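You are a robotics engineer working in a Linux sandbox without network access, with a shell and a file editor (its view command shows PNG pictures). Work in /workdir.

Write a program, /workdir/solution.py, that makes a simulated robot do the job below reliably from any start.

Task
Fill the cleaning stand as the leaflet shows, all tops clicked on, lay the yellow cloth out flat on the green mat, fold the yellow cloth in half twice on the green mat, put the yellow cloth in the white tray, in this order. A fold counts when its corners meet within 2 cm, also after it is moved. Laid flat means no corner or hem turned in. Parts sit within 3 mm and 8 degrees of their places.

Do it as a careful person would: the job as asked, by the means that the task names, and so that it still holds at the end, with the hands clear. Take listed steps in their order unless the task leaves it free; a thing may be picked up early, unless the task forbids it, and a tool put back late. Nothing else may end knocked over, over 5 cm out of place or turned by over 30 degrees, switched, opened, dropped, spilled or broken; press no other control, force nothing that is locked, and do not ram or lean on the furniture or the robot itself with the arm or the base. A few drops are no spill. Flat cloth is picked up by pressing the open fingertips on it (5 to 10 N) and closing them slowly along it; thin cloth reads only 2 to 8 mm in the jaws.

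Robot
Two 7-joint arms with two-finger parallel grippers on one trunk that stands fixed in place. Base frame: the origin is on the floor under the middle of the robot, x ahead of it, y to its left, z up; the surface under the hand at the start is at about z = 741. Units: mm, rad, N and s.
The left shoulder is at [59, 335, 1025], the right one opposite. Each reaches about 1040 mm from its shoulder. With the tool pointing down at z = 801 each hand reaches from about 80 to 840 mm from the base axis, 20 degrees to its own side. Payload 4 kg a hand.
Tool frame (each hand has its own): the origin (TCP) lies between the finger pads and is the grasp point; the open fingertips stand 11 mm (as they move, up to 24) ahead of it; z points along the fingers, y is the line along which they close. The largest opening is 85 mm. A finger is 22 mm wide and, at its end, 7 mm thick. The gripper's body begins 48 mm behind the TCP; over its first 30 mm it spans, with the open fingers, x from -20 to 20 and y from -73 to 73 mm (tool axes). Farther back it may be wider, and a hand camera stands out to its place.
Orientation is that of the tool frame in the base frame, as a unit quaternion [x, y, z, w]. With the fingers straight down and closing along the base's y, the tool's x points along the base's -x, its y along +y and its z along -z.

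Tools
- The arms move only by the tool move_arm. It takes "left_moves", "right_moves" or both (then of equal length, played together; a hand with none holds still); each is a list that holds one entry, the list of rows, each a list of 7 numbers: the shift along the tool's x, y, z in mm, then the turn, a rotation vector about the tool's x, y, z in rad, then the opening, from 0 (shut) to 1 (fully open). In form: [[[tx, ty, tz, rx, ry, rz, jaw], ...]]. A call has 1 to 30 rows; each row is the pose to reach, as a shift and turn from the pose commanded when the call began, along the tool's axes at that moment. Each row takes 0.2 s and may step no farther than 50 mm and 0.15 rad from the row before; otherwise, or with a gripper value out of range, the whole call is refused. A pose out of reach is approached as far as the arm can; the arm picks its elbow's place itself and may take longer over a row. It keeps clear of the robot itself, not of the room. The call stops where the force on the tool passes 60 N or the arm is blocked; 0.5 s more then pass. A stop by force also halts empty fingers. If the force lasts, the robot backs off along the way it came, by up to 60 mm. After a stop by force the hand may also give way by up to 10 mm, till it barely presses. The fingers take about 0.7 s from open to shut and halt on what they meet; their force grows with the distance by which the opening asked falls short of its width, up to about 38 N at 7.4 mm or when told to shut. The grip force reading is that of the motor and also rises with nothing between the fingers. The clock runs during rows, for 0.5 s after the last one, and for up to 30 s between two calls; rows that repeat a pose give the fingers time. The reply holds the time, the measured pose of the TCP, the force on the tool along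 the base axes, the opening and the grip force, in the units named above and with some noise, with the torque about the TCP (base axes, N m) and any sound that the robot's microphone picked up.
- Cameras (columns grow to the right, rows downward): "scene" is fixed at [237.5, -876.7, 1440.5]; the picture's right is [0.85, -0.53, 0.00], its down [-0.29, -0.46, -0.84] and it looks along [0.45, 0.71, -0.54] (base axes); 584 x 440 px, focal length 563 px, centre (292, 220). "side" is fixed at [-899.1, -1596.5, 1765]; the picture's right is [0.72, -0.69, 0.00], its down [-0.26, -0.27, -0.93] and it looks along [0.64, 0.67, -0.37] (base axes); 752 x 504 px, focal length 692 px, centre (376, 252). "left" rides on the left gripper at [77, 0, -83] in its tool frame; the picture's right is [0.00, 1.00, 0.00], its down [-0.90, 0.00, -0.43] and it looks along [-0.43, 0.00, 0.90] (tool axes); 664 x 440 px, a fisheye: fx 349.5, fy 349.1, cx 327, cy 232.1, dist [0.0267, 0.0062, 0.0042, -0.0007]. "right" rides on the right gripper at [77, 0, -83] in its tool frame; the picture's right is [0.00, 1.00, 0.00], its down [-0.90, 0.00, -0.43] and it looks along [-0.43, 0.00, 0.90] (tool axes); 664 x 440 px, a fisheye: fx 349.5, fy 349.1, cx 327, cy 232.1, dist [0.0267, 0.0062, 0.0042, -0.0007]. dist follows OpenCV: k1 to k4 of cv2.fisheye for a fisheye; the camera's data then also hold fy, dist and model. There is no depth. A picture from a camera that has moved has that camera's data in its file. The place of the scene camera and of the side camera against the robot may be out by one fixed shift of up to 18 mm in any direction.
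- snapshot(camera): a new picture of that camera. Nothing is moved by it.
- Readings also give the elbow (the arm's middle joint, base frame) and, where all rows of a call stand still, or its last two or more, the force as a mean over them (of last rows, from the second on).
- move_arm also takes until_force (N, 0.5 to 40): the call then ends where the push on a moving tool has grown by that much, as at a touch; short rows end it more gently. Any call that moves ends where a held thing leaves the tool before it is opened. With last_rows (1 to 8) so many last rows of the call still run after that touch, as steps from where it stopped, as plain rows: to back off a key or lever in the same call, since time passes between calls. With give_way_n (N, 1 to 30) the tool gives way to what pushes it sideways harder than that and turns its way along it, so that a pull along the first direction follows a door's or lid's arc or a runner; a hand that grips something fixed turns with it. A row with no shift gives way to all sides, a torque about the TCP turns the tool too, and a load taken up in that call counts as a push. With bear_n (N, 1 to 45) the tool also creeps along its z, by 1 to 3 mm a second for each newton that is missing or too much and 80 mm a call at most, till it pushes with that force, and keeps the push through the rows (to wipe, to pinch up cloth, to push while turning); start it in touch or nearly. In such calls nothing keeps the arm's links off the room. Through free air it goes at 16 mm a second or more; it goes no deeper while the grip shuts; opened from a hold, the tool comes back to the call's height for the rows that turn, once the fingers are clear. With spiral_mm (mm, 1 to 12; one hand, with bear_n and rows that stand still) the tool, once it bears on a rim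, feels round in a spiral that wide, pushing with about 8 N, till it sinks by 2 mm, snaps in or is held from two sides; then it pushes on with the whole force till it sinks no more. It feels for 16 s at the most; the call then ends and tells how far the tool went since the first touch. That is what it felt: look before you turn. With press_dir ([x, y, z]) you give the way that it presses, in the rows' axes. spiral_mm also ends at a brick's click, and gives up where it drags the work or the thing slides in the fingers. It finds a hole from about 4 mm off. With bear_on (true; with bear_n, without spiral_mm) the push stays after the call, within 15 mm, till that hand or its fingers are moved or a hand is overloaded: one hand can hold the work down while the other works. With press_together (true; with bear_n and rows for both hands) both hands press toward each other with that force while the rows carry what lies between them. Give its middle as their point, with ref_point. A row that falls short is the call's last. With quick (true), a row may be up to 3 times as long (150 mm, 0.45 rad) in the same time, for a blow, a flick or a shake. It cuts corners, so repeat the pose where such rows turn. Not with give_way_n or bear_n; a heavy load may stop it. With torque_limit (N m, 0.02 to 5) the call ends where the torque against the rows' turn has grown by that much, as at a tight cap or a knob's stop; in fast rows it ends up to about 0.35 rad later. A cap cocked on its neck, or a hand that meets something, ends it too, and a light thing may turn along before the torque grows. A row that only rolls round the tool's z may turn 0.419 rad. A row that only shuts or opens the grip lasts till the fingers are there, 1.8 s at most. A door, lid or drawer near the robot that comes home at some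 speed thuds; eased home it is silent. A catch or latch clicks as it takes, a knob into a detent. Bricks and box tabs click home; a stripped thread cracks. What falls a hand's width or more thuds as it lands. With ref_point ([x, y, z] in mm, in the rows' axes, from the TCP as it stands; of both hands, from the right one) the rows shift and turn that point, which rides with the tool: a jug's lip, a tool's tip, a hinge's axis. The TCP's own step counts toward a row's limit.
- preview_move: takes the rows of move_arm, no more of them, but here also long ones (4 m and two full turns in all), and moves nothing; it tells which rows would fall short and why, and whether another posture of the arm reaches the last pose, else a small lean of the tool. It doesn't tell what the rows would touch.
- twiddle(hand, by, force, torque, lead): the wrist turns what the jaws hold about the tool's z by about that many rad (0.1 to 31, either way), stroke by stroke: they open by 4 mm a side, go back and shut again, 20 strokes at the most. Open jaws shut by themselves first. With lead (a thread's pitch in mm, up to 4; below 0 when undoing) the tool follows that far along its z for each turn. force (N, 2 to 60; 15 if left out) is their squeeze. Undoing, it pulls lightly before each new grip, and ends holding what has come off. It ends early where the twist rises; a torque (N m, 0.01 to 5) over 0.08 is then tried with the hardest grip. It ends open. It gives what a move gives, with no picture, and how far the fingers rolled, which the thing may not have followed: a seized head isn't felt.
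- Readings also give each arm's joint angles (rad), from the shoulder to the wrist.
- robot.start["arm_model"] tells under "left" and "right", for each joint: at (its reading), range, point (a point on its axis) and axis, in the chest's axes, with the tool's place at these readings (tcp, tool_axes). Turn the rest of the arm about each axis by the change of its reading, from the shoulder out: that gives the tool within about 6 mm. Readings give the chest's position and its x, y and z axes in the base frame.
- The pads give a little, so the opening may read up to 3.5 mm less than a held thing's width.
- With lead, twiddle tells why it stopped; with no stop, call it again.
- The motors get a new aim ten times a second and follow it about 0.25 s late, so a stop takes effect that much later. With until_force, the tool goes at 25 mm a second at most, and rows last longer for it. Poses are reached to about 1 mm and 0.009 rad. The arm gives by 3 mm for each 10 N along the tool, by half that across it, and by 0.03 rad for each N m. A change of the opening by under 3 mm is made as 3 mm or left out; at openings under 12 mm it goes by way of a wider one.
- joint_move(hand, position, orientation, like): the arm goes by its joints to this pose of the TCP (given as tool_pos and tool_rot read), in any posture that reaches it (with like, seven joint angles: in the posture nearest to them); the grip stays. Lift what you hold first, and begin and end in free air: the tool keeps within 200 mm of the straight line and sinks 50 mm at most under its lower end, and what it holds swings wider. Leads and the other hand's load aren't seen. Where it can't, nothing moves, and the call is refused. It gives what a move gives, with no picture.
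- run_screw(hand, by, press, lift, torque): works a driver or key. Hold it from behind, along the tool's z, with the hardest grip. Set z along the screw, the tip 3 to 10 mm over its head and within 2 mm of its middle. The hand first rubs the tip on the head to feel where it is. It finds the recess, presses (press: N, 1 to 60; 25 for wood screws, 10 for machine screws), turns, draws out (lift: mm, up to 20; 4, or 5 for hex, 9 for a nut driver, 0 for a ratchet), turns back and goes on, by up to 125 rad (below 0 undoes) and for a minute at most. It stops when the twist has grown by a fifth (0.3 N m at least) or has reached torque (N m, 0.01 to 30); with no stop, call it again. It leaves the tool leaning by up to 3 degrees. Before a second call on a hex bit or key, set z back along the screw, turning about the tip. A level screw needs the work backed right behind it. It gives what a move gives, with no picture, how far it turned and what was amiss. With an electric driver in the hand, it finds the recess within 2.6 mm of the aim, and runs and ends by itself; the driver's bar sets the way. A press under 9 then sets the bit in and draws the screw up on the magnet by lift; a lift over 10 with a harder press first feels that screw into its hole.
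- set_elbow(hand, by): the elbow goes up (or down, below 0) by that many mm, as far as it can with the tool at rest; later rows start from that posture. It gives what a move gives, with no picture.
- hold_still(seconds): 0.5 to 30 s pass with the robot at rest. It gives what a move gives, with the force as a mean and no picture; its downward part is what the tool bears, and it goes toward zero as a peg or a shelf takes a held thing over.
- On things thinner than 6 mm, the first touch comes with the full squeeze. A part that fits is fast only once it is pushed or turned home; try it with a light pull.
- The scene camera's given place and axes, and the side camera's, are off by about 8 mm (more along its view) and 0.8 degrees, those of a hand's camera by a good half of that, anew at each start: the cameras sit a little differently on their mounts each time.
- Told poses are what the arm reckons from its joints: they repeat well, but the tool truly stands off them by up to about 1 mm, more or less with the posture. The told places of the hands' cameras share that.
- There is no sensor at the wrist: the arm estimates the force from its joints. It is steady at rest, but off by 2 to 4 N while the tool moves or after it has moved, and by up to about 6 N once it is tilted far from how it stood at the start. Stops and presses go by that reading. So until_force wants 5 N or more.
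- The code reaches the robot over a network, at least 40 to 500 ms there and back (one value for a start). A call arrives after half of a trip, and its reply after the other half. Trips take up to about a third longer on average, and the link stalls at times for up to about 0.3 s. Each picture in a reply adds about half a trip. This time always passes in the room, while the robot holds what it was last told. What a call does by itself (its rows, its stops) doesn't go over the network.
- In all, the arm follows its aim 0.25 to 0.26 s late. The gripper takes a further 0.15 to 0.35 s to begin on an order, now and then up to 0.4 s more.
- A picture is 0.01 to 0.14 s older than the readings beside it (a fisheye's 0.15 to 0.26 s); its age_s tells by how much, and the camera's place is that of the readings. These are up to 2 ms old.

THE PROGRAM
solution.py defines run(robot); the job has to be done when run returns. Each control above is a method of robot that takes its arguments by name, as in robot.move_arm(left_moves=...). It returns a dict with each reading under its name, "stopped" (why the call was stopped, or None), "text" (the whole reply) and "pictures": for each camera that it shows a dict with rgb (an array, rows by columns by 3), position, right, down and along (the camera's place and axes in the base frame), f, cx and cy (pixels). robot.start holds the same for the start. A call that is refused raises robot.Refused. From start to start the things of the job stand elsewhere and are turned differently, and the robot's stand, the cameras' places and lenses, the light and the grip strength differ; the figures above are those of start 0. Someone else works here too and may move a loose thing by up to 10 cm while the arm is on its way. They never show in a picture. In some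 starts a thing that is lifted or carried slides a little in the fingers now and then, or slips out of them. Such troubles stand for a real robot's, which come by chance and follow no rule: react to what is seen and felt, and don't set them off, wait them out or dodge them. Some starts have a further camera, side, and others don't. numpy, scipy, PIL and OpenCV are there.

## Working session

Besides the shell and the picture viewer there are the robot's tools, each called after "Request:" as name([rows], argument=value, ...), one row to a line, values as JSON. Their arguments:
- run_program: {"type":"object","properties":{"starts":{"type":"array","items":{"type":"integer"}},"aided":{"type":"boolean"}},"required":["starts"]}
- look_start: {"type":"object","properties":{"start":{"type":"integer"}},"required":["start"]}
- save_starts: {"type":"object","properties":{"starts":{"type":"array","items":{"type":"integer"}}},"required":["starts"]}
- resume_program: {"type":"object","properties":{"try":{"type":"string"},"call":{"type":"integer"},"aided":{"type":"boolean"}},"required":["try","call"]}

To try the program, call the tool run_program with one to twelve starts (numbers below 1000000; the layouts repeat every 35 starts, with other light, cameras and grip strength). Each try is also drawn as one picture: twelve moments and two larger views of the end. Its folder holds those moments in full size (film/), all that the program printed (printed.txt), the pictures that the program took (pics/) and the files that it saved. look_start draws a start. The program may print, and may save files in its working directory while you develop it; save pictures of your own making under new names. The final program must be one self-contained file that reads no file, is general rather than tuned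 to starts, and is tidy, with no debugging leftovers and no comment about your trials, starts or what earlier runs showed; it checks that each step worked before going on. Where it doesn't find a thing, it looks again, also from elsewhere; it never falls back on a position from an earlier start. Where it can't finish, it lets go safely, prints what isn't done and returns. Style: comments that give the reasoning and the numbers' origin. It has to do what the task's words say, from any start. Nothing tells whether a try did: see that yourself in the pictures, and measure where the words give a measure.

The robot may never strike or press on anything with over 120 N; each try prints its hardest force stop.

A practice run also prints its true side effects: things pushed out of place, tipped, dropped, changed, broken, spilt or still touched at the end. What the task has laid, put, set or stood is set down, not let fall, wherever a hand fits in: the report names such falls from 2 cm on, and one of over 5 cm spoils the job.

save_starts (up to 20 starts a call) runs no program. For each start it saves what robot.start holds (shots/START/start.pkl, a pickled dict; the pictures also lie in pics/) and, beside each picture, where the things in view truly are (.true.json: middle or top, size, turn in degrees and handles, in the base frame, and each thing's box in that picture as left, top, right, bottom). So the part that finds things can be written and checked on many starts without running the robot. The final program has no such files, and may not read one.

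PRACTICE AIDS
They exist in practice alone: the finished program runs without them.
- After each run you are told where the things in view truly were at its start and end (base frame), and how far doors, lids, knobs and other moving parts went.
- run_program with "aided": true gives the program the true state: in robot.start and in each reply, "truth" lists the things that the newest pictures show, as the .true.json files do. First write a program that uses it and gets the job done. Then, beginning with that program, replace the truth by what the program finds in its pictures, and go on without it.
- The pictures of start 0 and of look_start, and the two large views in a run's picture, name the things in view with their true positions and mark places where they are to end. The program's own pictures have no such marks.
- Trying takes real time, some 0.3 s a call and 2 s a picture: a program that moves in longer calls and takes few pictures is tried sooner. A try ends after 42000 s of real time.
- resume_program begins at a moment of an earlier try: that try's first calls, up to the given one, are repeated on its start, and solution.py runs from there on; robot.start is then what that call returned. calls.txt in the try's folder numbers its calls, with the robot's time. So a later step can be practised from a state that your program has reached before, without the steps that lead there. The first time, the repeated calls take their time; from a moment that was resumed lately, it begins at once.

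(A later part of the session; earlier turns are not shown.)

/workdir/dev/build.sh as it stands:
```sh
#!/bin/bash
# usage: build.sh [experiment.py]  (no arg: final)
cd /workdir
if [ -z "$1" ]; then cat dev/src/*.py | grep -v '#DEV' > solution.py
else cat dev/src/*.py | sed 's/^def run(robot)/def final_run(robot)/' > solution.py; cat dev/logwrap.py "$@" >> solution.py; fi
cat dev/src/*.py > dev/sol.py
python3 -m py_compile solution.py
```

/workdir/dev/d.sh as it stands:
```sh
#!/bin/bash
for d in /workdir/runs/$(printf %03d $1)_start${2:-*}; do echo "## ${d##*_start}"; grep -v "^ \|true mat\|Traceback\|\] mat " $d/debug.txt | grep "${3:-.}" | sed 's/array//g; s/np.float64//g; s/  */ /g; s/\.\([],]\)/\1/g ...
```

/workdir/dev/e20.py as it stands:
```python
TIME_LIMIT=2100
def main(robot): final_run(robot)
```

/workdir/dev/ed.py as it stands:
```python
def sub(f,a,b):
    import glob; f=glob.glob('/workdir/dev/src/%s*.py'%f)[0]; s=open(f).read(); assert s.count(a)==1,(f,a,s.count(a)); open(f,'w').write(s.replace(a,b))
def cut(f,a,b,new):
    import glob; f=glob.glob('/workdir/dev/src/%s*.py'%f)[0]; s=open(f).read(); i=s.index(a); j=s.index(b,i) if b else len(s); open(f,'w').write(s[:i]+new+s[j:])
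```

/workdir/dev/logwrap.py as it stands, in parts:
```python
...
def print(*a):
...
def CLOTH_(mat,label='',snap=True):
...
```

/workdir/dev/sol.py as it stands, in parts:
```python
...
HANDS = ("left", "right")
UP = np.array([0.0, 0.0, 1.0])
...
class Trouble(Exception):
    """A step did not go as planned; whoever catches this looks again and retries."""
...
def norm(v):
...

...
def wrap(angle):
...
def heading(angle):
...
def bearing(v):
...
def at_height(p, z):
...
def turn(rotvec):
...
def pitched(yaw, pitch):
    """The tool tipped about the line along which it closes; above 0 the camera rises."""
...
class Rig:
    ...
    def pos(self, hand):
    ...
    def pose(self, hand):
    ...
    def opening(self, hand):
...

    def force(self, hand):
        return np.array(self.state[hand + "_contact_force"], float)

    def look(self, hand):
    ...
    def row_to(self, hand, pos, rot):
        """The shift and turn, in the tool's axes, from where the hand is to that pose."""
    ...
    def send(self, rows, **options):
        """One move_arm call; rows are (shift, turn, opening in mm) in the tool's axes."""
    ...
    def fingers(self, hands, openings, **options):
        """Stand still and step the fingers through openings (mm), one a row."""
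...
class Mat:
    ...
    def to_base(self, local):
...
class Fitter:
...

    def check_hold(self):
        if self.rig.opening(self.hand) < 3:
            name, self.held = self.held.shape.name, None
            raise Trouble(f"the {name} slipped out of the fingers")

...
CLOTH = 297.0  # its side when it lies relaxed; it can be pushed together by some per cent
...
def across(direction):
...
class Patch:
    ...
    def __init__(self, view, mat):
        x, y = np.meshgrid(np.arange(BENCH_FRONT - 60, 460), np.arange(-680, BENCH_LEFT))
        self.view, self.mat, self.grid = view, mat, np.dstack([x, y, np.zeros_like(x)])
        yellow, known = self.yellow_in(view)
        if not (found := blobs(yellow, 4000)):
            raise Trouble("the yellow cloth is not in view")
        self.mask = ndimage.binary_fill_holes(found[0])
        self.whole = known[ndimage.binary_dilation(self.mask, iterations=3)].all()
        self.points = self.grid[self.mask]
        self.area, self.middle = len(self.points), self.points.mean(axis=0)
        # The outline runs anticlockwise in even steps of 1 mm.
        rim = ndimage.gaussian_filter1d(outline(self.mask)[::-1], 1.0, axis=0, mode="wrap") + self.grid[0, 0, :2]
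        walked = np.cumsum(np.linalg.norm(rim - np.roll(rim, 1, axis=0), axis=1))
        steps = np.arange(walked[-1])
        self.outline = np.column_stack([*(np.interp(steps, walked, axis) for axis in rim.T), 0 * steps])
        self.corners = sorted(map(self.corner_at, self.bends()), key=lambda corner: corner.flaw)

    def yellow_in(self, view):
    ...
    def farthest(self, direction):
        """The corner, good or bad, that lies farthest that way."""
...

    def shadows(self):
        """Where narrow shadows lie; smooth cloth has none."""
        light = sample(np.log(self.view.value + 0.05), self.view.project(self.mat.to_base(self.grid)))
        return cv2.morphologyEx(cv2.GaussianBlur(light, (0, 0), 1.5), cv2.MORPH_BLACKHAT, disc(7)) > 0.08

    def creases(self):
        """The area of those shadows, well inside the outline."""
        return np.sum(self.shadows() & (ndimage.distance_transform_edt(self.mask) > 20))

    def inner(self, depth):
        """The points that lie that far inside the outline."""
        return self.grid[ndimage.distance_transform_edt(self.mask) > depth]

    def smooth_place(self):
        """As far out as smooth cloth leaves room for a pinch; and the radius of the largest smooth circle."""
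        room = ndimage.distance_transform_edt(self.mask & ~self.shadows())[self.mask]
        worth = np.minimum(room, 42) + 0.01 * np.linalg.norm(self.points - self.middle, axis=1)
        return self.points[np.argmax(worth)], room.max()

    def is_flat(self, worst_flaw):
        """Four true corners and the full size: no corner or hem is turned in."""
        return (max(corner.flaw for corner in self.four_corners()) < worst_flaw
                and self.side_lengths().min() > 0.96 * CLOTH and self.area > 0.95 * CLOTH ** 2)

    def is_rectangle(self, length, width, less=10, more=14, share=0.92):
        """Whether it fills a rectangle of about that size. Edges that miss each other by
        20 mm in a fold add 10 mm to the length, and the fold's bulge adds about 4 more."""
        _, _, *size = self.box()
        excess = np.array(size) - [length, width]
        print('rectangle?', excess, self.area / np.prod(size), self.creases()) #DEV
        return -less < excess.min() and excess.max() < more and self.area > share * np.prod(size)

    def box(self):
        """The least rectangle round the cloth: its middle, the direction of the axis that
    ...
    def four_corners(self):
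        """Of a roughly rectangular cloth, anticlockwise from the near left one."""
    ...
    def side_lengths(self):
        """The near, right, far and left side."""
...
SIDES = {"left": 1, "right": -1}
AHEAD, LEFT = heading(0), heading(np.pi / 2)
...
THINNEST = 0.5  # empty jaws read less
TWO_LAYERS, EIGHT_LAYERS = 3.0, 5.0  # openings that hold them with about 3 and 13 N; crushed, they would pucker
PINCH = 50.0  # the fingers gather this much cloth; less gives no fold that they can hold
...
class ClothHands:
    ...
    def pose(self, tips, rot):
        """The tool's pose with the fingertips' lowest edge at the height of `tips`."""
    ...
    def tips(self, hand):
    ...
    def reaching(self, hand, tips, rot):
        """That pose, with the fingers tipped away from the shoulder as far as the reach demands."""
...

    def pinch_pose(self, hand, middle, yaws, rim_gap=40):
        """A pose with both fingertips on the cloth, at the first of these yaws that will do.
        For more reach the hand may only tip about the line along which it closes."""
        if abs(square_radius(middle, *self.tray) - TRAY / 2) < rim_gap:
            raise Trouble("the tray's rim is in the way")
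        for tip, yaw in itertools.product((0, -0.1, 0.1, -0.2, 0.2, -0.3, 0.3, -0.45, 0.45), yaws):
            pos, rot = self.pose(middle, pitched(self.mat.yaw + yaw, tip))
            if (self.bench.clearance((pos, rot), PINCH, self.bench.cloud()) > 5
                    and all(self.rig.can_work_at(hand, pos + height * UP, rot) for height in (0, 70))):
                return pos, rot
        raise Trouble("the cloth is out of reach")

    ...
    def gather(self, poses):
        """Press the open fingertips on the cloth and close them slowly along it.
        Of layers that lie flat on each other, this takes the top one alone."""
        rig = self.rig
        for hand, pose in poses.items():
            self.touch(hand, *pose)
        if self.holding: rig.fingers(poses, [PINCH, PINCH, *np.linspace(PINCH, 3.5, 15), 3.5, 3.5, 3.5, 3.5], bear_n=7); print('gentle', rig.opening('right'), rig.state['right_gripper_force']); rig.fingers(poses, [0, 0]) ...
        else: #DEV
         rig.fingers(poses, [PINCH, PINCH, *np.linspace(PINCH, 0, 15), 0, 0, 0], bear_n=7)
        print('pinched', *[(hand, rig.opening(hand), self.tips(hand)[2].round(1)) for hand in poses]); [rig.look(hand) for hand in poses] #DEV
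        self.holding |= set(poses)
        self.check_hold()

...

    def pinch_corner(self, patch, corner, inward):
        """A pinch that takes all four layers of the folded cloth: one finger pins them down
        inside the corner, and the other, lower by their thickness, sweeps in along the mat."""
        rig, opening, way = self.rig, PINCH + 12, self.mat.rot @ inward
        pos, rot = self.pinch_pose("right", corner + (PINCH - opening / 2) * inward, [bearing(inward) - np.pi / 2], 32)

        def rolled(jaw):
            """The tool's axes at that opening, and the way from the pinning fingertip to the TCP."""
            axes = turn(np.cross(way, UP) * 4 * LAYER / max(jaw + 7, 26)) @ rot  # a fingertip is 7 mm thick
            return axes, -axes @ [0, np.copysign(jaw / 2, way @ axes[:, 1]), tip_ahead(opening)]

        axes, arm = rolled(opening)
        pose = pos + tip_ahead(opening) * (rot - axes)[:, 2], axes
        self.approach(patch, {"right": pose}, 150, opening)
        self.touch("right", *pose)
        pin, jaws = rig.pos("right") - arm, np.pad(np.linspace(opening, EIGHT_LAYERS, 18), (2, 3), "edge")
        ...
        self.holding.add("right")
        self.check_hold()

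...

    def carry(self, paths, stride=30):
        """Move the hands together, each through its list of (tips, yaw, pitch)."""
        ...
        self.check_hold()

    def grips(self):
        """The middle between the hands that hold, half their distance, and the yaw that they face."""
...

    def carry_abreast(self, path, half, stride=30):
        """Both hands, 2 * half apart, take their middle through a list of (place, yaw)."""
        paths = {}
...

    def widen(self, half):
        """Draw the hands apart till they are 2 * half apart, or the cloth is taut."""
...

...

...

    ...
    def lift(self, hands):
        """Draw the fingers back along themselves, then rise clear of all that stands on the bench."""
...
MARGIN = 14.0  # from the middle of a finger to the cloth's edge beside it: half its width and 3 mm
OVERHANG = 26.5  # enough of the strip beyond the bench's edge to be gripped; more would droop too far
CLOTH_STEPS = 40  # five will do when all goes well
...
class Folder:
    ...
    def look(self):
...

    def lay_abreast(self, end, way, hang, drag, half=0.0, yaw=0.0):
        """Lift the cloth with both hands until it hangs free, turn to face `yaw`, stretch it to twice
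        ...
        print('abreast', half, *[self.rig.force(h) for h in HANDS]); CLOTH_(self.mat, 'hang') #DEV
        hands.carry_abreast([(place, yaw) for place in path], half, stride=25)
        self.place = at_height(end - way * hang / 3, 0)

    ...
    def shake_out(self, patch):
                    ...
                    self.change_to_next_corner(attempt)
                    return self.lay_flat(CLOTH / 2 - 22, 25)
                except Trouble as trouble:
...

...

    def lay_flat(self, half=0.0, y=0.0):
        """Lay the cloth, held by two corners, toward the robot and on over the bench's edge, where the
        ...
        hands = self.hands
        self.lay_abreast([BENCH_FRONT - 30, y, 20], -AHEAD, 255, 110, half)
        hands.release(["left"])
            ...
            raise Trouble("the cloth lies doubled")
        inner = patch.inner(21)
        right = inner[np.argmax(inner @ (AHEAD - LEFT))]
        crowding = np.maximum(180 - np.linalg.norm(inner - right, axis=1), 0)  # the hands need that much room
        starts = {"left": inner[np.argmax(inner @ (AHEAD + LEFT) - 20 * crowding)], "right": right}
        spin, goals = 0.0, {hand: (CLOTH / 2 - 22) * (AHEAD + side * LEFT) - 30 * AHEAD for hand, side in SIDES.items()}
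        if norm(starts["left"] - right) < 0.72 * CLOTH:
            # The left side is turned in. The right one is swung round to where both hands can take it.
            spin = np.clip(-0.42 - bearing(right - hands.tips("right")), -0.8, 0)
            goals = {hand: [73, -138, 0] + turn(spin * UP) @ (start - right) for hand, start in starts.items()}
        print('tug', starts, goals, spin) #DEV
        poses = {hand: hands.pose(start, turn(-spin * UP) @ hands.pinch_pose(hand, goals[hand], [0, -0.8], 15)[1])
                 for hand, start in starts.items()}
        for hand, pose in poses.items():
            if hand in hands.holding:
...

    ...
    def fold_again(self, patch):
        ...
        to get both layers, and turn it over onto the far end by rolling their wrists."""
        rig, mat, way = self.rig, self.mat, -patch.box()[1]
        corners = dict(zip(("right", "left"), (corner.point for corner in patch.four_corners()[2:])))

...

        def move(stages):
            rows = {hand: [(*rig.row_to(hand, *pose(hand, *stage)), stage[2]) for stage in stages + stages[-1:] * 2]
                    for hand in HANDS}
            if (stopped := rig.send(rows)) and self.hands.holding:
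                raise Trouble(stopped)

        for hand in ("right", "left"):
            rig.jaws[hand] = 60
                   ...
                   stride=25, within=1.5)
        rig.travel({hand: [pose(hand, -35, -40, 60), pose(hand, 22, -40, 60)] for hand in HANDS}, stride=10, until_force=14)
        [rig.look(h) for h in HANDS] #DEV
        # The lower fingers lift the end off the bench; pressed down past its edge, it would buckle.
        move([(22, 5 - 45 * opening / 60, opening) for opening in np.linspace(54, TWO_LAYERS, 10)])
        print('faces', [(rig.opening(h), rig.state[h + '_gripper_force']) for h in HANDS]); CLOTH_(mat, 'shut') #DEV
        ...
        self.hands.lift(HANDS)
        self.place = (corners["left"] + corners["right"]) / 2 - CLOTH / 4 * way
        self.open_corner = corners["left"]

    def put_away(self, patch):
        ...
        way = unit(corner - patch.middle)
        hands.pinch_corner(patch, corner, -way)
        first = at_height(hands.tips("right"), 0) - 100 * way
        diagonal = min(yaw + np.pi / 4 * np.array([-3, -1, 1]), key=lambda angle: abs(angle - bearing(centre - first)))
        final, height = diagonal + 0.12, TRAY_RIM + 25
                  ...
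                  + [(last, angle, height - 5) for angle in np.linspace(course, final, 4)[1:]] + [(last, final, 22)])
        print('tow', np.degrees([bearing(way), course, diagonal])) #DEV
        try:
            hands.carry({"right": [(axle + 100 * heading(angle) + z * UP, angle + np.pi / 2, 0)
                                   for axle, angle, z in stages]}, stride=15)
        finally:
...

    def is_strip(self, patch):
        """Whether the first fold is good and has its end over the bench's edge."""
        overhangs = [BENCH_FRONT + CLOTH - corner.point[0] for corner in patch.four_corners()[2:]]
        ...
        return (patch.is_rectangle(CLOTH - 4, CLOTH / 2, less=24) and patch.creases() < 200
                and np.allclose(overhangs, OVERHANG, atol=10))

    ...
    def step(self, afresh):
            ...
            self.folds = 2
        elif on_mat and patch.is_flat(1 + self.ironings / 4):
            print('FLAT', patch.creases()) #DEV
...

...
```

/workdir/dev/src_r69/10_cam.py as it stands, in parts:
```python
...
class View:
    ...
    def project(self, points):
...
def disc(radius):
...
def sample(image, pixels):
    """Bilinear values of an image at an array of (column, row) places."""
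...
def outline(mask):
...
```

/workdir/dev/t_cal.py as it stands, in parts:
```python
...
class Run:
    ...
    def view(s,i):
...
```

```bash
cd /workdir && cat > /tmp/ed1.py <<'EOF'
import sys; sys.path.insert(0,'/workdir/dev')
from ed import *
# 1
cut('75',"        if self.holding: rig.fingers(poses","        print('pinched'","        rig.fingers(poses, [PINCH, PINCH, *np.linspace(PINCH, 0, 15), 0, 0, 0], bear_n=7)\n")
# 2
sub('20','''    def force(self, hand):''','''    def squeeze(self, hand):
        return self.state[hand + "_gripper_force"]

    def force(self, hand):''')
cut('75',"    def check_hold(self):","    def carry(self",'''    def has_hold(self):
        return all(self.rig.opening(hand) > THINNEST and self.rig.squeeze(hand) > 0.6 for hand in self.holding)

    def check_hold(self):
        if not self.has_hold():
            raise Trouble("the cloth is not in the fingers")

    def tighten(self):
        """The jaws may lag, or miss an opening by 1 mm, which is all the difference in a light grip."""
        for step, hand in itertools.product((0, 0.5, 0.5, 0.5), sorted(self.holding)):
            if self.rig.squeeze(hand) < 3.5:
                self.rig.fingers([hand], [self.rig.jaws[hand] - step] * 3)
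                print('tighten', hand, self.rig.jaws[hand], self.rig.opening(hand), self.rig.squeeze(hand)) #DEV
        self.check_hold()

''')
sub('80',"OVERHANG = 26.5","OVERHANG = 28.0")
cut('80',"        def move(stages):","        for hand in (\"right\", \"left\"):",'''        def move(stages):
            return rig.send({hand: [(*rig.row_to(hand, *pose(hand, *stage)), rig.jaws[hand] if hands.holding else stage[2])
                                    for stage in stages + stages[-1:] * 2] for hand in HANDS})

''')
sub('80',"rig, mat, way = self.rig, self.mat, -patch.box()[1]","rig, mat, hands, way = self.rig, self.mat, self.hands, -patch.box()[1]")
sub('80',"pose(hand, 22, -40, 60)]","pose(hand, 26, -40, 60)]")
cut('80',"        move([(22, 5 - 45","        self.place = (corners",'''        move([(26, 5 - 45 * opening / 60, opening) for opening in np.linspace(54, TWO_LAYERS, 10)])
        print('faces', [(rig.opening(h), rig.state[h + '_gripper_force']) for h in HANDS]); CLOTH_(mat, 'shut') #DEV
        hands.holding = set(HANDS)
        hands.tighten()
        arc = [(31, 5 + 11 * angle / np.pi + 100 * np.sin(angle), TWO_LAYERS, angle) for angle in np.linspace(0, np.pi, 27)[1:]]
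        if move(arc) or not hands.has_hold():  # laid back, the end can be taken again
            move(arc[np.argmin([norm(pose("right", *stage)[0] - rig.pos("right")) for stage in arc])::-1])
            raise Trouble("the strip's end slipped from the fingers")
        print('flipped', [(rig.opening(h), rig.force(h)) for h in HANDS]); CLOTH_(mat, 'flipped') #DEV
        hands.holding = set()
        move([(31, 16, opening, np.pi) for opening in (12, 20, 28, 36, 36, 36)])
        [rig.look(h) for h in HANDS]; CLOTH_(mat, 'opened', False) #DEV
        move([(inside, 16, 36, np.pi) for inside in np.linspace(31, -45, 12)])
        hands.lift(HANDS)
''')
# 3
sub('80','''                and np.allclose(overhangs, OVERHANG, atol=10))''','''                and patch.four_corners()[3].flaw < 1 and np.allclose(overhangs, OVERHANG, atol=10))''')
sub('80','"""Whether the first fold is good and has its end over the bench\'s edge."""','"""Whether the first fold is good, its far corners lying as one, and has its end over the bench\'s edge."""')
# 4
cut('70',"    def shadows(self):","    def smooth_place",'''    def shadows(self):
        """Where narrow shadows lie; smooth cloth has none."""
        return cv2.morphologyEx(self.light, cv2.MORPH_BLACKHAT, disc(7)) > 0.08

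    def creases(self):
        """The area of those shadows, well inside the outline."""
        return np.sum(self.shadows() & (self.depth > 20))

    def flaw_at(self, corner):
        """Below 1 where the corner lies open. One that curls keeps its outline, but is 30 % darker, not 10."""
        light = self.light[(self.depth > 4) & (np.linalg.norm(self.grid - corner.tip, axis=2) < 35)]
        return max(corner.flaw, (np.median(light) - light.min()) / 0.18 if len(light) else 0)

''')
sub('70','''        self.area, self.middle = len(self.points), self.points.mean(axis=0)
''','''        self.area, self.middle = len(self.points), self.points.mean(axis=0)
        self.depth = ndimage.distance_transform_edt(self.mask)  # how far inside the outline
        light = sample(np.log(view.colour[..., 1] + 0.05), view.project(mat.to_base(self.grid)))
        self.light = cv2.GaussianBlur(light, (0, 0), 1.5)
''')
sub('70',"self.view, self.mat, self.grid = view, mat, np.dstack","self.mat, self.grid = mat, np.dstack")
cut('70',"    def is_flat(self","    def is_rectangle",'''    def is_flat(self, slack):
        """Four true corners and the full size: no corner or hem is turned in. The least tuck shortens a side by 10 mm."""
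        return (self.area > 0.95 * CLOTH ** 2 and self.side_lengths().min() > 0.97 * CLOTH - 1.5 * slack
                and max(map(self.flaw_at, self.four_corners())) < 1.15 + slack / 6)

''')
sub('80',"patch.is_flat(1 + self.ironings / 4)","patch.is_flat(self.ironings)")
sub('80','''key=lambda corner: corner.flaw)
        if (not plans or self.lays == 3) and patch.area > 0.93 * CLOTH ** 2 and worst.flaw > 1:''','''key=patch.flaw_at)
        if (not plans or self.lays == 3) and patch.area > 0.93 * CLOTH ** 2 and patch.flaw_at(worst) > 1:''')
sub('80',"inner = patch.inner(21)","inner = patch.grid[patch.depth > 21]")
# 6
sub('75',"-0.45, 0.45), yaws)","-0.45, 0.45, 0.6, 0.75, 0.9), yaws)")
EOF
python3 /tmp/ed1.py && grep -n "patch\.view\|\.inner(" dev/src/*.py dev/*.py | grep -v "^dev/sol" | head; sed -n 1,106p dev/src/10_cam.py | grep -n "value\|colour"; python3 dev/cs.py 69
```

```text
dev/_t.py:133:        inner = patch.inner(21)
21:        # Bench and walls are grey, so the near-grey pixels give brightness and colour cast.
25:        self.colour = raw / (np.median(grey, axis=0) if len(grey) > 300 else np.float32(150))
26:        hsv = cv2.cvtColor(cv2.GaussianBlur(self.colour, (0, 0), 0.7), cv2.COLOR_RGB2HSV)
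27:        self.hue, self.saturation, self.value = cv2.split(hsv)
30:    def hued(self, low, high, saturation, value=0.2):
33:                & (self.value > value))
80:    """Bilinear values of an image at an array of (column, row) places."""
83:    values = cv2.remap(image, grid, None, cv2.INTER_LINEAR, borderMode=cv2.BORDER_REPLICATE)
84:    return values.reshape(pixels.shape[:-1] + image.shape[2:])
100:    """Place and height of each row's highest value, refined by a parabola."""
49: stand(0 troubles) | .31#72 r0.0 P2.5 l1.5 c309 .49#83 !(no second corner lies open) r2.5 c289 l2.1 c303 .44#99 g3.2:2.8 P2.5 .69#102 | .93#103 f1.5 P2.5/2.1 .78#109 | 1.01#110 FLAT P2.5/2.5 | .50#116 oh23/28 R(10,3,0.95,0) F3.2:4.2/2.9:3.7 | .26#125 S9 R(7,6,0.96,0) E4.8 S8 | .26#131 S11 R(4,4,0.97,0) in-4 Done.
50: stand(0 troubles) | .30#72 r2.1 l2.1 c317 .51#82 g2.3:7.8 P2.3 .66#85 | .84#86 f1.2 P2.3/2.3 .82#92 | 1.01#93 FLAT P3.1/3.1 | .50#99 oh25/28 R(1,3,0.98,0) F3.1:3.3/3.1:4.1 | .26#108 S7 R(4,8,0.97,0) E6.1 S7 | .26#114 S6 R(3,2,0.98,0) in-0 Done.
51: stand(1 troubles) | .26#80 r3.0 l1.9 c283 r1.9 c302 l1.9 c322 .58#105 g3.3:2.2 P1.9 .75#108 | .96#109 f1.5 P9.6/6.3 .79#115 | 1.00#116 IRON | .74#117 P2.2 l1.9 c199 !(commanded pose is now the measured one) | .42#126 r0.0 P3.3 l1.9 c286 r1.5 c295 l1.9 c329 .69#151 g1.9:43.1 P1.9 .74#154 | .93#155 f1.4 P3.3/1.9 .78#161 | 1.00#162 FLAT P2.2/2.2 | .50#168 oh25/27 R(3,3,0.98,0) F3.3:2.3/2.2:14.5 | .26#177 S8 R(4,6,0.96,0) E4.4 S9 | .25#183 S10 R(2,0.79,0.98,0) in-5 Done.
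52: stand(1 troubles) | .29#78 r2.0 l2.0 c309 .43#87 !(no second corner lies open) r2.0 c324 l2.0 c320 .60#105 g2.9:3.0 P2.0 .75#108 | .94#109 f1.4 P5.9/2.9 .77#115 | 1.00#116 FLAT P2.3/2.3 | .50#122 oh22/27 R(5,2,0.98,0) F2.9:12.4/2.9:3.0 | .26#131 S9 R(5,11,0.95,0) E4.9 S8 | .25#137 S9 R(4,1,0.97,0) in-13 Done.
53: stand(0 troubles) | .31#71 r0.0 P2.4 l2.0 c321 .49#83 !(no second corner lies open) r2.0 c315 l2.0 c298 .56#99 g3.5:0.4 P2.0 .71#102 | 1.00#103 FLAT P2.4/4.0 !(the cloth is not in the fingers) | .91#108 f-0.0 P2.9/2.4 .82#114 | 1.00#115 FLAT P4.0/3.3 !(the cloth is not in the fingers) | .91#120 f-0.0 P6.4/2.4 .82#126 | 1.00#127 FLAT P2.4/2.4 | .49#133 oh27/27 R(2,3,0.97,0) F3.3:4.8/3.5:0.4 !(the cloth is not in the fingers) | .50#137 oh27/28 R(2,3,0.97,0) F3.3:3.3/2.9:4.7 | .26#146 S11 R(3,10,0.96,0) E5.3 S11 | .25#152 S8 R(5,1,0.94,0) in-9 Done.
54: stand(0 troubles) | .22#74 r2.4 l2.0 c292 .48#83 g3.6:2.5 P2.0 .63#86 | 1.00#87 FLAT P2.4/2.4 | .50#93 oh22/24 R(7,3,0.97,0) F3.2:2.2/3.2:1.4 | .26#102 S13 R(3,10,0.97,0) E4.0 S13 | .25#108 S7 R(5,3,0.97,0) in-8 Done.
55: stand(1 troubles) | .32#78 r0.0 P2.1 l2.1 c328 .52#90 g3.6:3.2 P2.1 .78#93 | .96#94 f1.5 P2.3/2.3 .81#100 | 1.01#101 FLAT P2.3/2.3 | .50#107 oh25/30 R(5,4,0.96,0) F2.7:13.7/2.7:6.1 | .26#116 S10 R(5,9,0.96,0) E6.1 S10 | .25#122 S10 R(2,2,0.99,0) in-18 Done.
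56: stand(0 troubles) | .23#73 r2.9 l2.0 c172 r2.0 c319 l2.0 c319 .50#97 g3.2:4.8 P3.2 .66#100 | .98#101 f-0.1 P10.8/2.3 .80#107 | 1.00#108 f-0.0 P10.4/2.3 .81#114 | 1.00#115 IRON | .38#116 r1.6 l3.6 c311 .48#125 g3.2:1.2 P2.3 .55#128 | .93#129 f-0.1 P3.2/2.3 .80#135 | 1.00#136 FLAT P2.3/2.3 | .49#142 oh26/27 R(4,2,0.97,0) F4.0:1.0/12.4:0.0 !(the cloth is not in the fingers) | .49#146 oh24/27 R(3,3,0.96,0) F3.6:1.5/3.6:0.4 !(the cloth is not in the fingers) | .49#150 oh25/28 R(3,3,0.96,0) F3.6:1.3/2.9:11.6 | .26#159 S20 R(5,5,0.97,0) E5.2 S20 | .25#165 S21 R(3,5,0.93,0) in-13 Done.
57: stand(0 troubles) | .32#72 r0.0 P4.0 l2.0 c327 .50#84 g2.8:4.2 P2.8 .73#87 | .94#88 f1.6 P2.4/3.6 !(the cloth is not in the fingers) | .92#93 f0.1 P2.4/2.8 .64#99 !(the cloth is out of reach) | .24#100 r3.6 l2.0 c206 r2.0 c331 l2.0 c320 .55#122 g3.2:16.0 P3.2 .72#125 | .97#126 f1.5 P2.4/3.2 .73#132 | 1.00#133 f0.0 P2.8/2.4 .75#139 | .99#140 IRON | .74#141 r0.0 P2.4 l2.0 c361 .52#153 g4.0:0.0 P2.0 .68#156 | .90#157 f1.2 P4.0/2.4 .78#163 | .99#164 f1.6 P3.2/6.4 .76#170 | .99#171 FLAT P2.4/2.4 | .49#177 oh27/24 R(5,2,0.97,0) F2.4:21.3/2.4:17.6 | .26#186 S11 R(3,9,0.96,0) E6.0 S11 NOT:he yellow cloth. Reason: dev time limit.
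58: stand(0 troubles) | .30#72 r0.0 P2.4 l2.0 c317 .50#83 g2.4:19.8 P2.4 .55#86 | .73#87 f1.2 P8.4/2.8 .82#93 | 1.00#94 FLAT P3.6/2.8 | .49#100 oh23/30 R(3,3,0.97,0) F2.8:8.9/2.8:10.6 | .26#109 S15 R(5,8,0.96,0) E4.8 S13 | .26#115 S15 R(5,2,0.97,0) in-20 Done.
59: stand(1 troubles) | .29#82 r1.7 l1.9 c313 .47#94 !(no second corner lies open) r2.4 c307 l1.9 c336 .65#109 g3.1:3.3 P3.1 .78#112 | .96#113 f1.5 P3.1/6.5 .82#119 | 1.01#120 FLAT P2.4/2.4 | .50#126 oh22/26 R(4,3,0.98,0) F3.6:1.1/2.4:15.0 !(commanded pose is now the measured one) | .50#130 oh22/26 R(4,4,0.97,0) F3.1:7.9/2.4:18.8 | .25#139 R(3,5,0.97,223) P3.6 l5.3 c200 r4.1 c200 l2.4 c230 r2.4 c239 l3.1 c257 r3.1 c201 l6.7 c230 r1.9 c205 l1.9 c268 !(the cloth stays tangled) | .20#218 r4.8 l1.7 c246 r1.9 c304 l1.9 c337 .55#242 g4.1:2.8 P2.4 .68#245 NOT:he yellow cloth. Reason: dev time limit.
60: stand(0 troubles) | .27#72 r2.2 l1.9 c303 .48#81 g3.0:3.8 P1.9 .78#84 | 1.00#85 FLAT P2.2/2.2 | .50#91 oh22/25 R(3,4,0.97,0) F2.2:44.3/4.1:0.1 !(the cloth is not in the fingers) | .50#95 oh23/25 R(3,4,0.97,0) F2.2:43.1/3.0:3.4 !(commanded pose is now the measured one) | .50#99 oh23/25 R(3,5,0.97,0) F2.2:44.8/3.7:0.5 !(the cloth is not in the fingers) | .50#103 P1.9 l6.3 c237 r1.9 c258 l3.0 c265 r2.2 c196 l1.9 c274 r1.9 c314 l1.9 c315 .58#160 g3.3:3.0 P2.2 .71#163 | .89#164 f-0.3 P2.2/3.0 .80#170 | 1.00#171 FLAT P2.2/2.2 | .51#177 oh23/26 R(11,3,0.96,0) F3.0:15.7/3.0:11.3 | .27#186 S25 R(4,13,0.95,0) E4.1 S24 | .28#192 S41 R(28,8,0.89,0) !( is no place to take hold of the cloth) NOT:he yellow cloth. Reason: dev time limit.
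```

```bash
cd /workdir && for s in 49 50 52 55 56 57 58 59; do grep "CLOTH hang \[" runs/069_start$s/debug.txt | sed -n 1,5p | cut -c1-120 | sed "s/^/$s /"; done
```

```text
49 [358|p83] CLOTH hang [[-313, 69, 79], [-300, 201, 192], [-317, -10, 10], [-293, -96, 207]] 0.15 t 727.6
49 [412|p99] CLOTH hang [[-296, -27, 26], [-274, 200, 208], [-266, -6, 100], [-290, -236, 194]] 0.17 t 875.8
49 [430|p102] CLOTH hang [[64, -102, 299], [55, 184, 321], [27, 196, 160], [74, -60, 66]] 0.14 t 921.3
49 [472|p109] CLOTH hang [[55, 155, 282], [52, 142, 72], [73, -124, 72], [45, -123, 289]] 0.08 t 1026.3
49 [514|p116] CLOTH hang [[-181, 184, 48], [-177, 186, 46], [118, 190, 59], [115, 189, 55]] 0.12 t 1135.2
50 [360|p82] CLOTH hang [[-322, 34, 61], [-292, 193, 188], [-315, -25, 2], [-292, -108, 191]] 0.16 t 737.5
50 [377|p85] CLOTH hang [[91, 76, 136], [60, 176, 303], [69, -99, 296], [86, -66, 63]] 0.15 t 784.0
50 [419|p92] CLOTH hang [[75, -135, 57], [68, 157, 77], [59, 150, 308], [68, -142, 295]] 0.08 t 887.3
50 [461|p99] CLOTH hang [[116, 202, 58], [-178, 198, 48], [-181, 188, 45], [114, 199, 55]] 0.11 t 992.0
52 [375|p87] CLOTH hang [[-381, 18, 85], [-283, 193, 198], [-289, -20, 3], [-316, -100, 187]] 0.26 t 788.1
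52 [433|p105] CLOTH hang [[-297, -25, 10], [-293, 195, 203], [-255, -24, 115], [-287, -242, 198]] 0.21 t 930.8
52 [451|p108] CLOTH hang [[77, -99, 297], [74, 178, 317], [35, 162, 126], [83, -85, 61]] 0.15 t 973.0
52 [493|p115] CLOTH hang [[67, 150, 293], [65, 142, 85], [58, -134, 79], [69, -128, 283]] 0.11 t 1081.9
52 [535|p122] CLOTH hang [[-175, 181, 44], [-172, 183, 46], [122, 195, 63], [120, 195, 58]] 0.11 t 1196.1
55 [373|p90] CLOTH hang [[-318, 24, 57], [-295, 190, 202], [-319, -11, -4], [-319, -138, 170]] 0.18 t 834.3
55 [390|p93] CLOTH hang [[37, 149, 138], [66, 172, 319], [71, -97, 295], [109, -83, 61]] 0.16 t 877.9
55 [432|p100] CLOTH hang [[51, -111, 61], [61, 154, 79], [72, 148, 281], [72, -143, 294]] 0.08 t 992.2
55 [474|p107] CLOTH hang [[114, 173, 63], [-177, 184, 48], [-179, 175, 45], [117, 170, 57]] 0.1 t 1104.4
56 [408|p97] CLOTH hang [[-292, -239, 202], [-287, -19, 18], [-291, 200, 209], [-287, -17, 82]] 0.07 t 877.8
56 [426|p100] CLOTH hang [[91, -92, 75], [71, -107, 298], [67, 185, 323], [28, 133, 138]] 0.11 t 925.5
56 [468|p107] CLOTH hang [[87, -137, 63], [72, -143, 296], [76, 142, 297], [55, 140, 98]] 0.1 t 1032.2
56 [510|p114] CLOTH hang [[86, -139, 63], [71, -144, 295], [75, 143, 296], [59, 138, 92]] 0.1 t 1140.0
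56 [580|p125] CLOTH hang [[-253, 96, 80], [-297, 194, 212], [-299, 11, 9], [-304, -106, 156]] 0.17 t 1318.8
57 [346|p84] CLOTH hang [[-328, 16, 74], [-298, 191, 197], [-349, -15, 12], [-301, -118, 194]] 0.21 t 715.1
57 [364|p87] CLOTH hang [[156, 130, 162], [64, 175, 310], [69, -101, 296], [84, -76, 62]] 0.12 t 762.9
57 [433|p99] CLOTH hang [[53, 116, 78], [60, 135, 282], [68, -143, 297], [36, -137, 104]] 0.12 t 937.8
57 [528|p122] CLOTH hang [[-291, 196, 213], [-301, -23, 20], [-292, -243, 205], [-293, -23, 71]] 0.11 t 1194.5
57 [546|p125] CLOTH hang [[67, 180, 328], [60, -105, 301], [82, -114, 77], [81, 168, 118]] 0.13 t 1243.2
58 [358|p83] CLOTH hang [[-317, 37, 59], [-292, 193, 189], [-311, -21, 5], [-302, -107, 181]] 0.17 t 733.7
58 [376|p86] CLOTH hang [[67, -19, 211], [58, 175, 305], [63, -110, 298], [102, -60, 65]] 0.15 t 785.4
58 [418|p93] CLOTH hang [[67, -127, 57], [75, 160, 79], [70, 154, 307], [59, -142, 299]] 0.1 t 893.3
58 [460|p100] CLOTH hang [[115, 205, 56], [-180, 204, 56], [-184, 199, 53], [111, 198, 53]] 0.13 t 1003.8
59 [394|p94] CLOTH hang [[-329, 62, 70], [-300, 198, 178], [-336, -25, 14], [-310, -98, 193]] 0.19 t 821.3
59 [446|p109] CLOTH hang [[-290, -20, 8], [-288, 192, 215], [-265, -22, 81], [-292, -237, 196]] 0.2 t 969.4
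59 [464|p112] CLOTH hang [[69, -101, 295], [69, 180, 332], [48, 170, 125], [83, -82, 59]] 0.11 t 1016.3
59 [506|p119] CLOTH hang [[72, 151, 309], [59, 149, 84], [55, -112, 58], [64, -141, 295]] 0.1 t 1118.4
59 [548|p126] CLOTH hang [[-178, 185, 48], [-176, 194, 48], [116, 188, 56], [117, 185, 52]] 0.12 t 1231.2
```

```bash
cd /workdir && grep -n "def tighten\|def flaw_at" dev/src/*.py && cat > /tmp/ed2.py <<'EOF'
import sys; sys.path.insert(0,'/workdir/dev')
from ed import *
cut('75',"    def carry_abreast(self","    def widen(self",'''    def carry_abreast(self, path, half, stride=30, left_lower=0.0):
        """Both hands, 2 * half apart, take their middle through a list of (place, yaw)."""
        paths = {}
        for hand, side in SIDES.items():
            askew = wrap(self.yaw(hand) - self.grips()[2])  # on the way, the pads come in line with the cloth
            turns = np.linspace(askew, np.copysign(np.pi / 2, askew), len(path))
            drops = [left_lower * (side > 0)] * (len(path) - 1) + [0]
            paths[hand] = [(place + side * half * across(heading(yaw)) - drop * UP, yaw + own, 0)
                           for (place, yaw), own, drop in zip(path, turns, drops)]
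        self.carry(paths, stride)

''')
sub('80',"def lay_abreast(self, end, way, hang, drag, half=0.0, yaw=0.0):","def lay_abreast(self, end, way, hang, drag, half=0.0, yaw=0.0, left_lower=0.0):")
sub('80',"hands.carry_abreast([(place, yaw) for place in path], half, stride=25)","hands.carry_abreast([(place, yaw) for place in path], half, 25, left_lower)")
sub('80',"                    return self.lay_flat(CLOTH / 2 - 22, 25)","                    # Taken in the air, the left corner curls, and its side hangs that much shorter.\n                    return self.lay_flat(25, half=CLOTH / 2 - 24, left_lower=55)")
sub('80',"def lay_flat(self, half=0.0, y=0.0):","def lay_flat(self, y=0.0, **hold):")
sub('80',"-AHEAD, 255, 110, half)","-AHEAD, 245, 130, **hold)")
cut('80',"        crowding = np.maximum(180","        print('tug'",'''        crowding = np.maximum(180 - np.linalg.norm(inner - right, axis=1), 0)  # the hands need that much room
        corner = patch.farthest(AHEAD + LEFT)
        if tucked := corner.flaw > 0.8:  # pressed, a corner that is tucked under would stay so for good
            crowding += np.maximum(70 - np.linalg.norm(inner - corner.tip, axis=1), 0)
        starts = {"left": inner[np.argmax(inner @ (AHEAD + LEFT) - 20 * crowding)], "right": right}
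        spin, goals = 0.0, {hand: (CLOTH / 2 - 22) * (AHEAD + side * LEFT) - 30 * AHEAD for hand, side in SIDES.items()}
        if tucked or norm(starts["left"] - right) < 0.72 * CLOTH:
            # A side is turned in. The right one is swung round to where both hands can take it.
            spin = np.clip(-0.42 - bearing(right - hands.tips("right")), -0.8, 0)
            goals = {hand: [73, -138, 0] + turn(spin * UP) @ (start - right) for hand, start in starts.items()}
''')
EOF
python3 /tmp/ed2.py; dev/d.sh 69 '*' '] tug' 220
```

```text
dev/src/70_clothsight.py:162:    def flaw_at(self, corner):
dev/src/75_clothhands.py:195:    def tighten(self):
## 49
[436|p103] tug {'left': ([-127, 178, 0]), 'right': ([-56, -66, 0])} {'left': ([ 96.5, 126.5, 0. ]), 'right': ([ 96.5, -126.5, 0. ])} 0.0
[478|p110] tug {'left': ([-60, 133, 0]), 'right': ([ -53, -121, 0])} {'left': ([ 96.5, 126.5, 0. ]), 'right': ([ 96.5, -126.5, 0. ])} 0.0
## 50
[383|p86] tug {'left': ([-78, 119, 0]), 'right': ([-45, -64, 0])} {'left': ([144.69, 33.58, 0. ]), 'right': ([ 73, -138, 0])} -0.5741859359612866
[425|p93] tug {'left': ([-63, 137, 0]), 'right': ([ -45, -116, 0])} {'left': ([ 96.5, 126.5, 0. ]), 'right': ([ 96.5, -126.5, 0. ])} 0.0
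## 51
[463|p109] tug {'left': ([-102, 155, 0]), 'right': ([-46, -90, 0])} {'left': ([ 96.5, 126.5, 0. ]), 'right': ([ 96.5, -126.5, 0. ])} 0.0
[505|p116] tug {'left': ([-68, 131, 0]), 'right': ([ -59, -123, 0])} {'left': ([ 96.5, 126.5, 0. ]), 'right': ([ 96.5, -126.5, 0. ])} 0.0
[686|p155] tug {'left': ([-104, 146, 0]), 'right': ([-45, -97, 0])} {'left': ([ 96.5, 126.5, 0. ]), 'right': ([ 96.5, -126.5, 0. ])} 0.0
[728|p162] tug {'left': ([-63, 130, 0]), 'right': ([ -61, -122, 0])} {'left': ([ 96.5, 126.5, 0. ]), 'right': ([ 96.5, -126.5, 0. ])} 0.0
## 52
[457|p109] tug {'left': ([-114, 161, 0]), 'right': ([-45, -84, 0])} {'left': ([ 96.5, 126.5, 0. ]), 'right': ([ 96.5, -126.5, 0. ])} 0.0
[499|p116] tug {'left': ([-68, 134, 0]), 'right': ([ -58, -119, 0])} {'left': ([ 96.5, 126.5, 0. ]), 'right': ([ 96.5, -126.5, 0. ])} 0.0
## 53
[440|p103] tug {'left': ([-116, 183, 0]), 'right': ([-48, -62, 0])} {'left': ([ 96.5, 126.5, 0. ]), 'right': ([ 96.5, -126.5, 0. ])} 0.0
[509|p115] tug {'left': ([-61, 139, 0]), 'right': ([ -42, -116, 0])} {'left': ([ 96.5, 126.5, 0. ]), 'right': ([ 96.5, -126.5, 0. ])} 0.0
[578|p127] tug {'left': ([-58, 139, 0]), 'right': ([ -41, -116, 0])} {'left': ([ 96.5, 126.5, 0. ]), 'right': ([ 96.5, -126.5, 0. ])} 0.0
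## 54
[383|p87] tug {'left': ([-133, 152, 0]), 'right': ([-65, -82, 0])} {'left': ([ 96.5, 126.5, 0. ]), 'right': ([ 96.5, -126.5, 0. ])} 0.0
## 55
[396|p94] tug {'left': ([-89, 158, 0]), 'right': ([-43, -89, 0])} {'left': ([ 96.5, 126.5, 0. ]), 'right': ([ 96.5, -126.5, 0. ])} 0.0
[438|p101] tug {'left': ([-64, 141, 0]), 'right': ([ -42, -108, 0])} {'left': ([ 96.5, 126.5, 0. ]), 'right': ([ 96.5, -126.5, 0. ])} 0.0
## 56
[432|p101] tug {'left': ([-115, 131, 0]), 'right': ([-57, -96, 0])} {'left': ([ 96.5, 126.5, 0. ]), 'right': ([ 96.5, -126.5, 0. ])} 0.0
[474|p108] tug {'left': ([-62, 127, 0]), 'right': ([ -44, -121, 0])} {'left': ([ 96.5, 126.5, 0. ]), 'right': ([ 96.5, -126.5, 0. ])} 0.0
[516|p115] tug {'left': ([-61, 129, 0]), 'right': ([ -44, -120, 0])} {'left': ([ 96.5, 126.5, 0. ]), 'right': ([ 96.5, -126.5, 0. ])} 0.0
[604|p129] tug {'left': ([-133, 138, 0]), 'right': ([-67, -32, 0])} {'left': ([141. , 31.21, 0. ]), 'right': ([ 73, -138, 0])} -0.7524478029415519
[646|p136] tug {'left': ([-62, 132, 0]), 'right': ([ -46, -119, 0])} {'left': ([ 96.5, 126.5, 0. ]), 'right': ([ 96.5, -126.5, 0. ])} 0.0
## 57
[370|p88] tug {'left': ([-75, 130, 0]), 'right': ([-45, -77, 0])} {'left': ([150.02, 56.47, 0. ]), 'right': ([ 73, -138, 0])} -0.5210192548404684
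[439|p100] tug {'left': ([-68, 112, 0]), 'right': ([-81, -85, 0])} {'left': ([199.63, 13.47, 0. ]), 'right': ([ 73, -138, 0])} -0.630437931525741
[552|p126] tug {'left': ([-104, 138, 0]), 'right': ([ -58, -111, 0])} {'left': ([ 96.5, 126.5, 0. ]), 'right': ([ 96.5, -126.5, 0. ])} 0.0
[594|p133] tug {'left': ([-63, 122, 0]), 'right': ([ -76, -125, 0])} {'left': ([ 96.5, 126.5, 0. ]), 'right': ([ 96.5, -126.5, 0. ])} 0.0
[636|p140] tug {'left': ([-61, 127, 0]), 'right': ([ -66, -127, 0])} {'left': ([ 96.5, 126.5, 0. ]), 'right': ([ 96.5, -126.5, 0. ])} 0.0
[732|p157] tug {'left': ([-72, 111, 0]), 'right': ([-45, -83, 0])} {'left': ([141.69, 45.43, 0. ]), 'right': ([ 73, -138, 0])} -0.49661366987126987
[774|p164] tug {'left': ([-58, 105, 0]), 'right': ([ -43, -111, 0])} {'left': ([ 96.5, 126.5, 0. ]), 'right': ([ 96.5, -126.5, 0. ])} 0.0
[816|p171] tug {'left': ([-71, 130, 0]), 'right': ([ -60, -124, 0])} {'left': ([ 96.5, 126.5, 0. ]), 'right': ([ 96.5, -126.5, 0. ])} 0.0
## 58
[382|p87] tug {'left': ([-155, 80, 0]), 'right': ([-47, -64, 0])} {'left': ([62.9 , 41.72, 0. ]), 'right': ([ 73, -138, 0])} -0.5873797068033066
[424|p94] tug {'left': ([-61, 138, 0]), 'right': ([ -44, -112, 0])} {'left': ([ 96.5, 126.5, 0. ]), 'right': ([ 96.5, -126.5, 0. ])} 0.0
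## 59
[470|p113] tug {'left': ([-96, 155, 0]), 'right': ([-46, -93, 0])} {'left': ([ 96.5, 126.5, 0. ]), 'right': ([ 96.5, -126.5, 0. ])} 0.0
[512|p120] tug {'left': ([-66, 146, 0]), 'right': ([ -46, -107, 0])} {'left': ([ 96.5, 126.5, 0. ]), 'right': ([ 96.5, -126.5, 0. ])} 0.0
[956|p246] tug {'left': ([-84, 74, 0]), 'right': ([ -58, -108, 0])} {'left': ([118.08, 40.23, 0. ]), 'right': ([ 73, -138, 0])} -0.38964145858305577
## 60
[376|p85] tug {'left': ([-43, 120, 0]), 'right': ([ -67, -132, 0])} {'left': ([ 96.5, 126.5, 0. ]), 'right': ([ 96.5, -126.5, 0. ])} 0.0
[684|p164] tug {'left': ([-75, 100, 0]), 'right': ([-41, -90, 0])} {'left': ([128.61, 46.83, 0. ]), 'right': ([ 73, -138, 0])} -0.46933044583308176
[726|p171] tug {'left': ([-47, 117, 0]), 'right': ([ -58, -135, 0])} {'left': ([ 96.5, 126.5, 0. ]), 'right': ([ 96.5, -126.5, 0. ])} 0.0
```

```bash
cd /workdir && cat > /tmp/ed3.py <<'EOF'
import sys; sys.path.insert(0,'/workdir/dev')
from ed import *
sub('80','''            goals = {hand: [73, -138, 0] + turn(spin * UP) @ (start - right) for hand, start in starts.items()}
''','''            span = turn(spin * UP) @ (starts["left"] - right)
            goals["right"] = np.array([min(73, 150 - span[0]), -138, 0])  # the left hand reaches no farther
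            goals["left"] = goals["right"] + span
''')
sub('75',"def pinch_pose(self, hand, middle, yaws, rim_gap=40):","def pinch_pose(self, hand, middle, yaws, rim_gap=40, pitch=0.0):")
sub('75',"pitched(self.mat.yaw + yaw, tip))","pitched(self.mat.yaw + yaw, pitch + tip))")
sub('75',"def pinch_corner(self, patch, corner, inward):","def pinch_corner(self, patch, corner, inward, pitch):")
sub('75',"[bearing(inward) - np.pi / 2], 32)","[bearing(inward) - np.pi / 2], 32, pitch)")
sub('80','''        hands.pinch_corner(patch, corner, -way)
        first = at_height(hands.tips("right"), 0) - 100 * way
''','''        first = corner - (PINCH + 97) * way
''')
sub('80','''        print('tow', np.degrees([bearing(way), course, diagonal])) #DEV
        try:
            hands.carry({"right": [(axle + 100 * heading(angle) + z * UP, angle + np.pi / 2, 0)
''','''        # In a far tray the hand has to lean. It starts with most of that, or it would tip a side of the cloth onto the rim.
        _, rot = hands.reaching("right", last + 100 * heading(final), pitched(self.mat.yaw + final + np.pi / 2, 0))
        pitch = np.clip(np.arcsin(rot[2, 0]) - 0.35, 0, 0.45)
        hands.pinch_corner(patch, corner, -way, pitch)
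        print('tow', np.degrees([bearing(way), course, diagonal]), pitch, (hands.tips("right") - corner) @ way) #DEV
        try:
            hands.carry({"right": [(axle + 100 * heading(angle) + z * UP, angle + np.pi / 2, pitch)
''')
EOF
python3 /tmp/ed3.py; dev/d.sh 69 '*' 'edge pinched' 120 | grep edge; dev/build.sh dev/e20.py; cat dev/t_m2.py
```

```text
[561|p127] edge pinched 4.8 [-82.2 -74.53 1.99] [-82.64 -72.96 0. ]
[508|p110] edge pinched 6.1 [-79.96 -70.38 2.01] [-80.88 -69.6 0. ]
[811|p179] edge pinched 4.4 [-84.58 -71.72 0.74] [-84.26 -70.38 0. ]
[582|p133] edge pinched 4.9 [-77.4 -68.75 1.77] [-77.19 -66.75 0. ]
[685|p148] edge pinched 5.3 [-81.01 -68.43 2.16] [-81.48 -67.31 0. ]
[466|p104] edge pinched 4.0 [-75.66 -68.49 1.84] [-75.57 -67.46 0. ]
[521|p118] edge pinched 6.1 [-80.02 -68.14 2.76] [-80.68 -68.02 0. ]
[775|p161] edge pinched 5.2 [-81.04 -69.32 1.97] [-82.81 -69.45 0. ]
[899|p188] edge pinched 6.0 [-79.96 -66.37 1.76] [-79.08 -64.08 0. ]
[507|p111] edge pinched 4.8 [-81.02 -72.14 2.43] [-80.34 -70.48 0. ]
[809|p188] edge pinched 4.1 [-77.3 -70.65 1.78] [-78.19 -69. 0. ]
from mock import *
import sol,sys
sol.print=lambda *a:0; sol.CLOTH_=lambda *a,**k:0
def one(s):
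    o=[]
    for hang,drag in ((240,100),(140,190)):
      for half in (150,190):
        M,F=mock(s); H=F.hands; mid=at_height(F.mat.to_local([530,-130,0]),320)
        for h,sd in SIDES.items(): F.rig.jaws[h]=0; F.rig.swing_to(h,*H.pose(mid+sd*half*LEFT,pitched(F.mat.yaw+sd*np.pi/2,0)))
        H.holding=set(HANDS); M.reset()
        try:
            F.lay_abreast(np.array([10,165-half,28.]),AHEAD,hang,drag); o.append(M.rep())
        except Trouble as t: o.append(str(t)[-17:])
    return '%d '%s+' | '.join(x[x.find('j4'):x.find('j7')] if 'j4' in x else x for x in o)
from multiprocessing import Pool
for l in Pool().map(one,range(35)): print(l)
```

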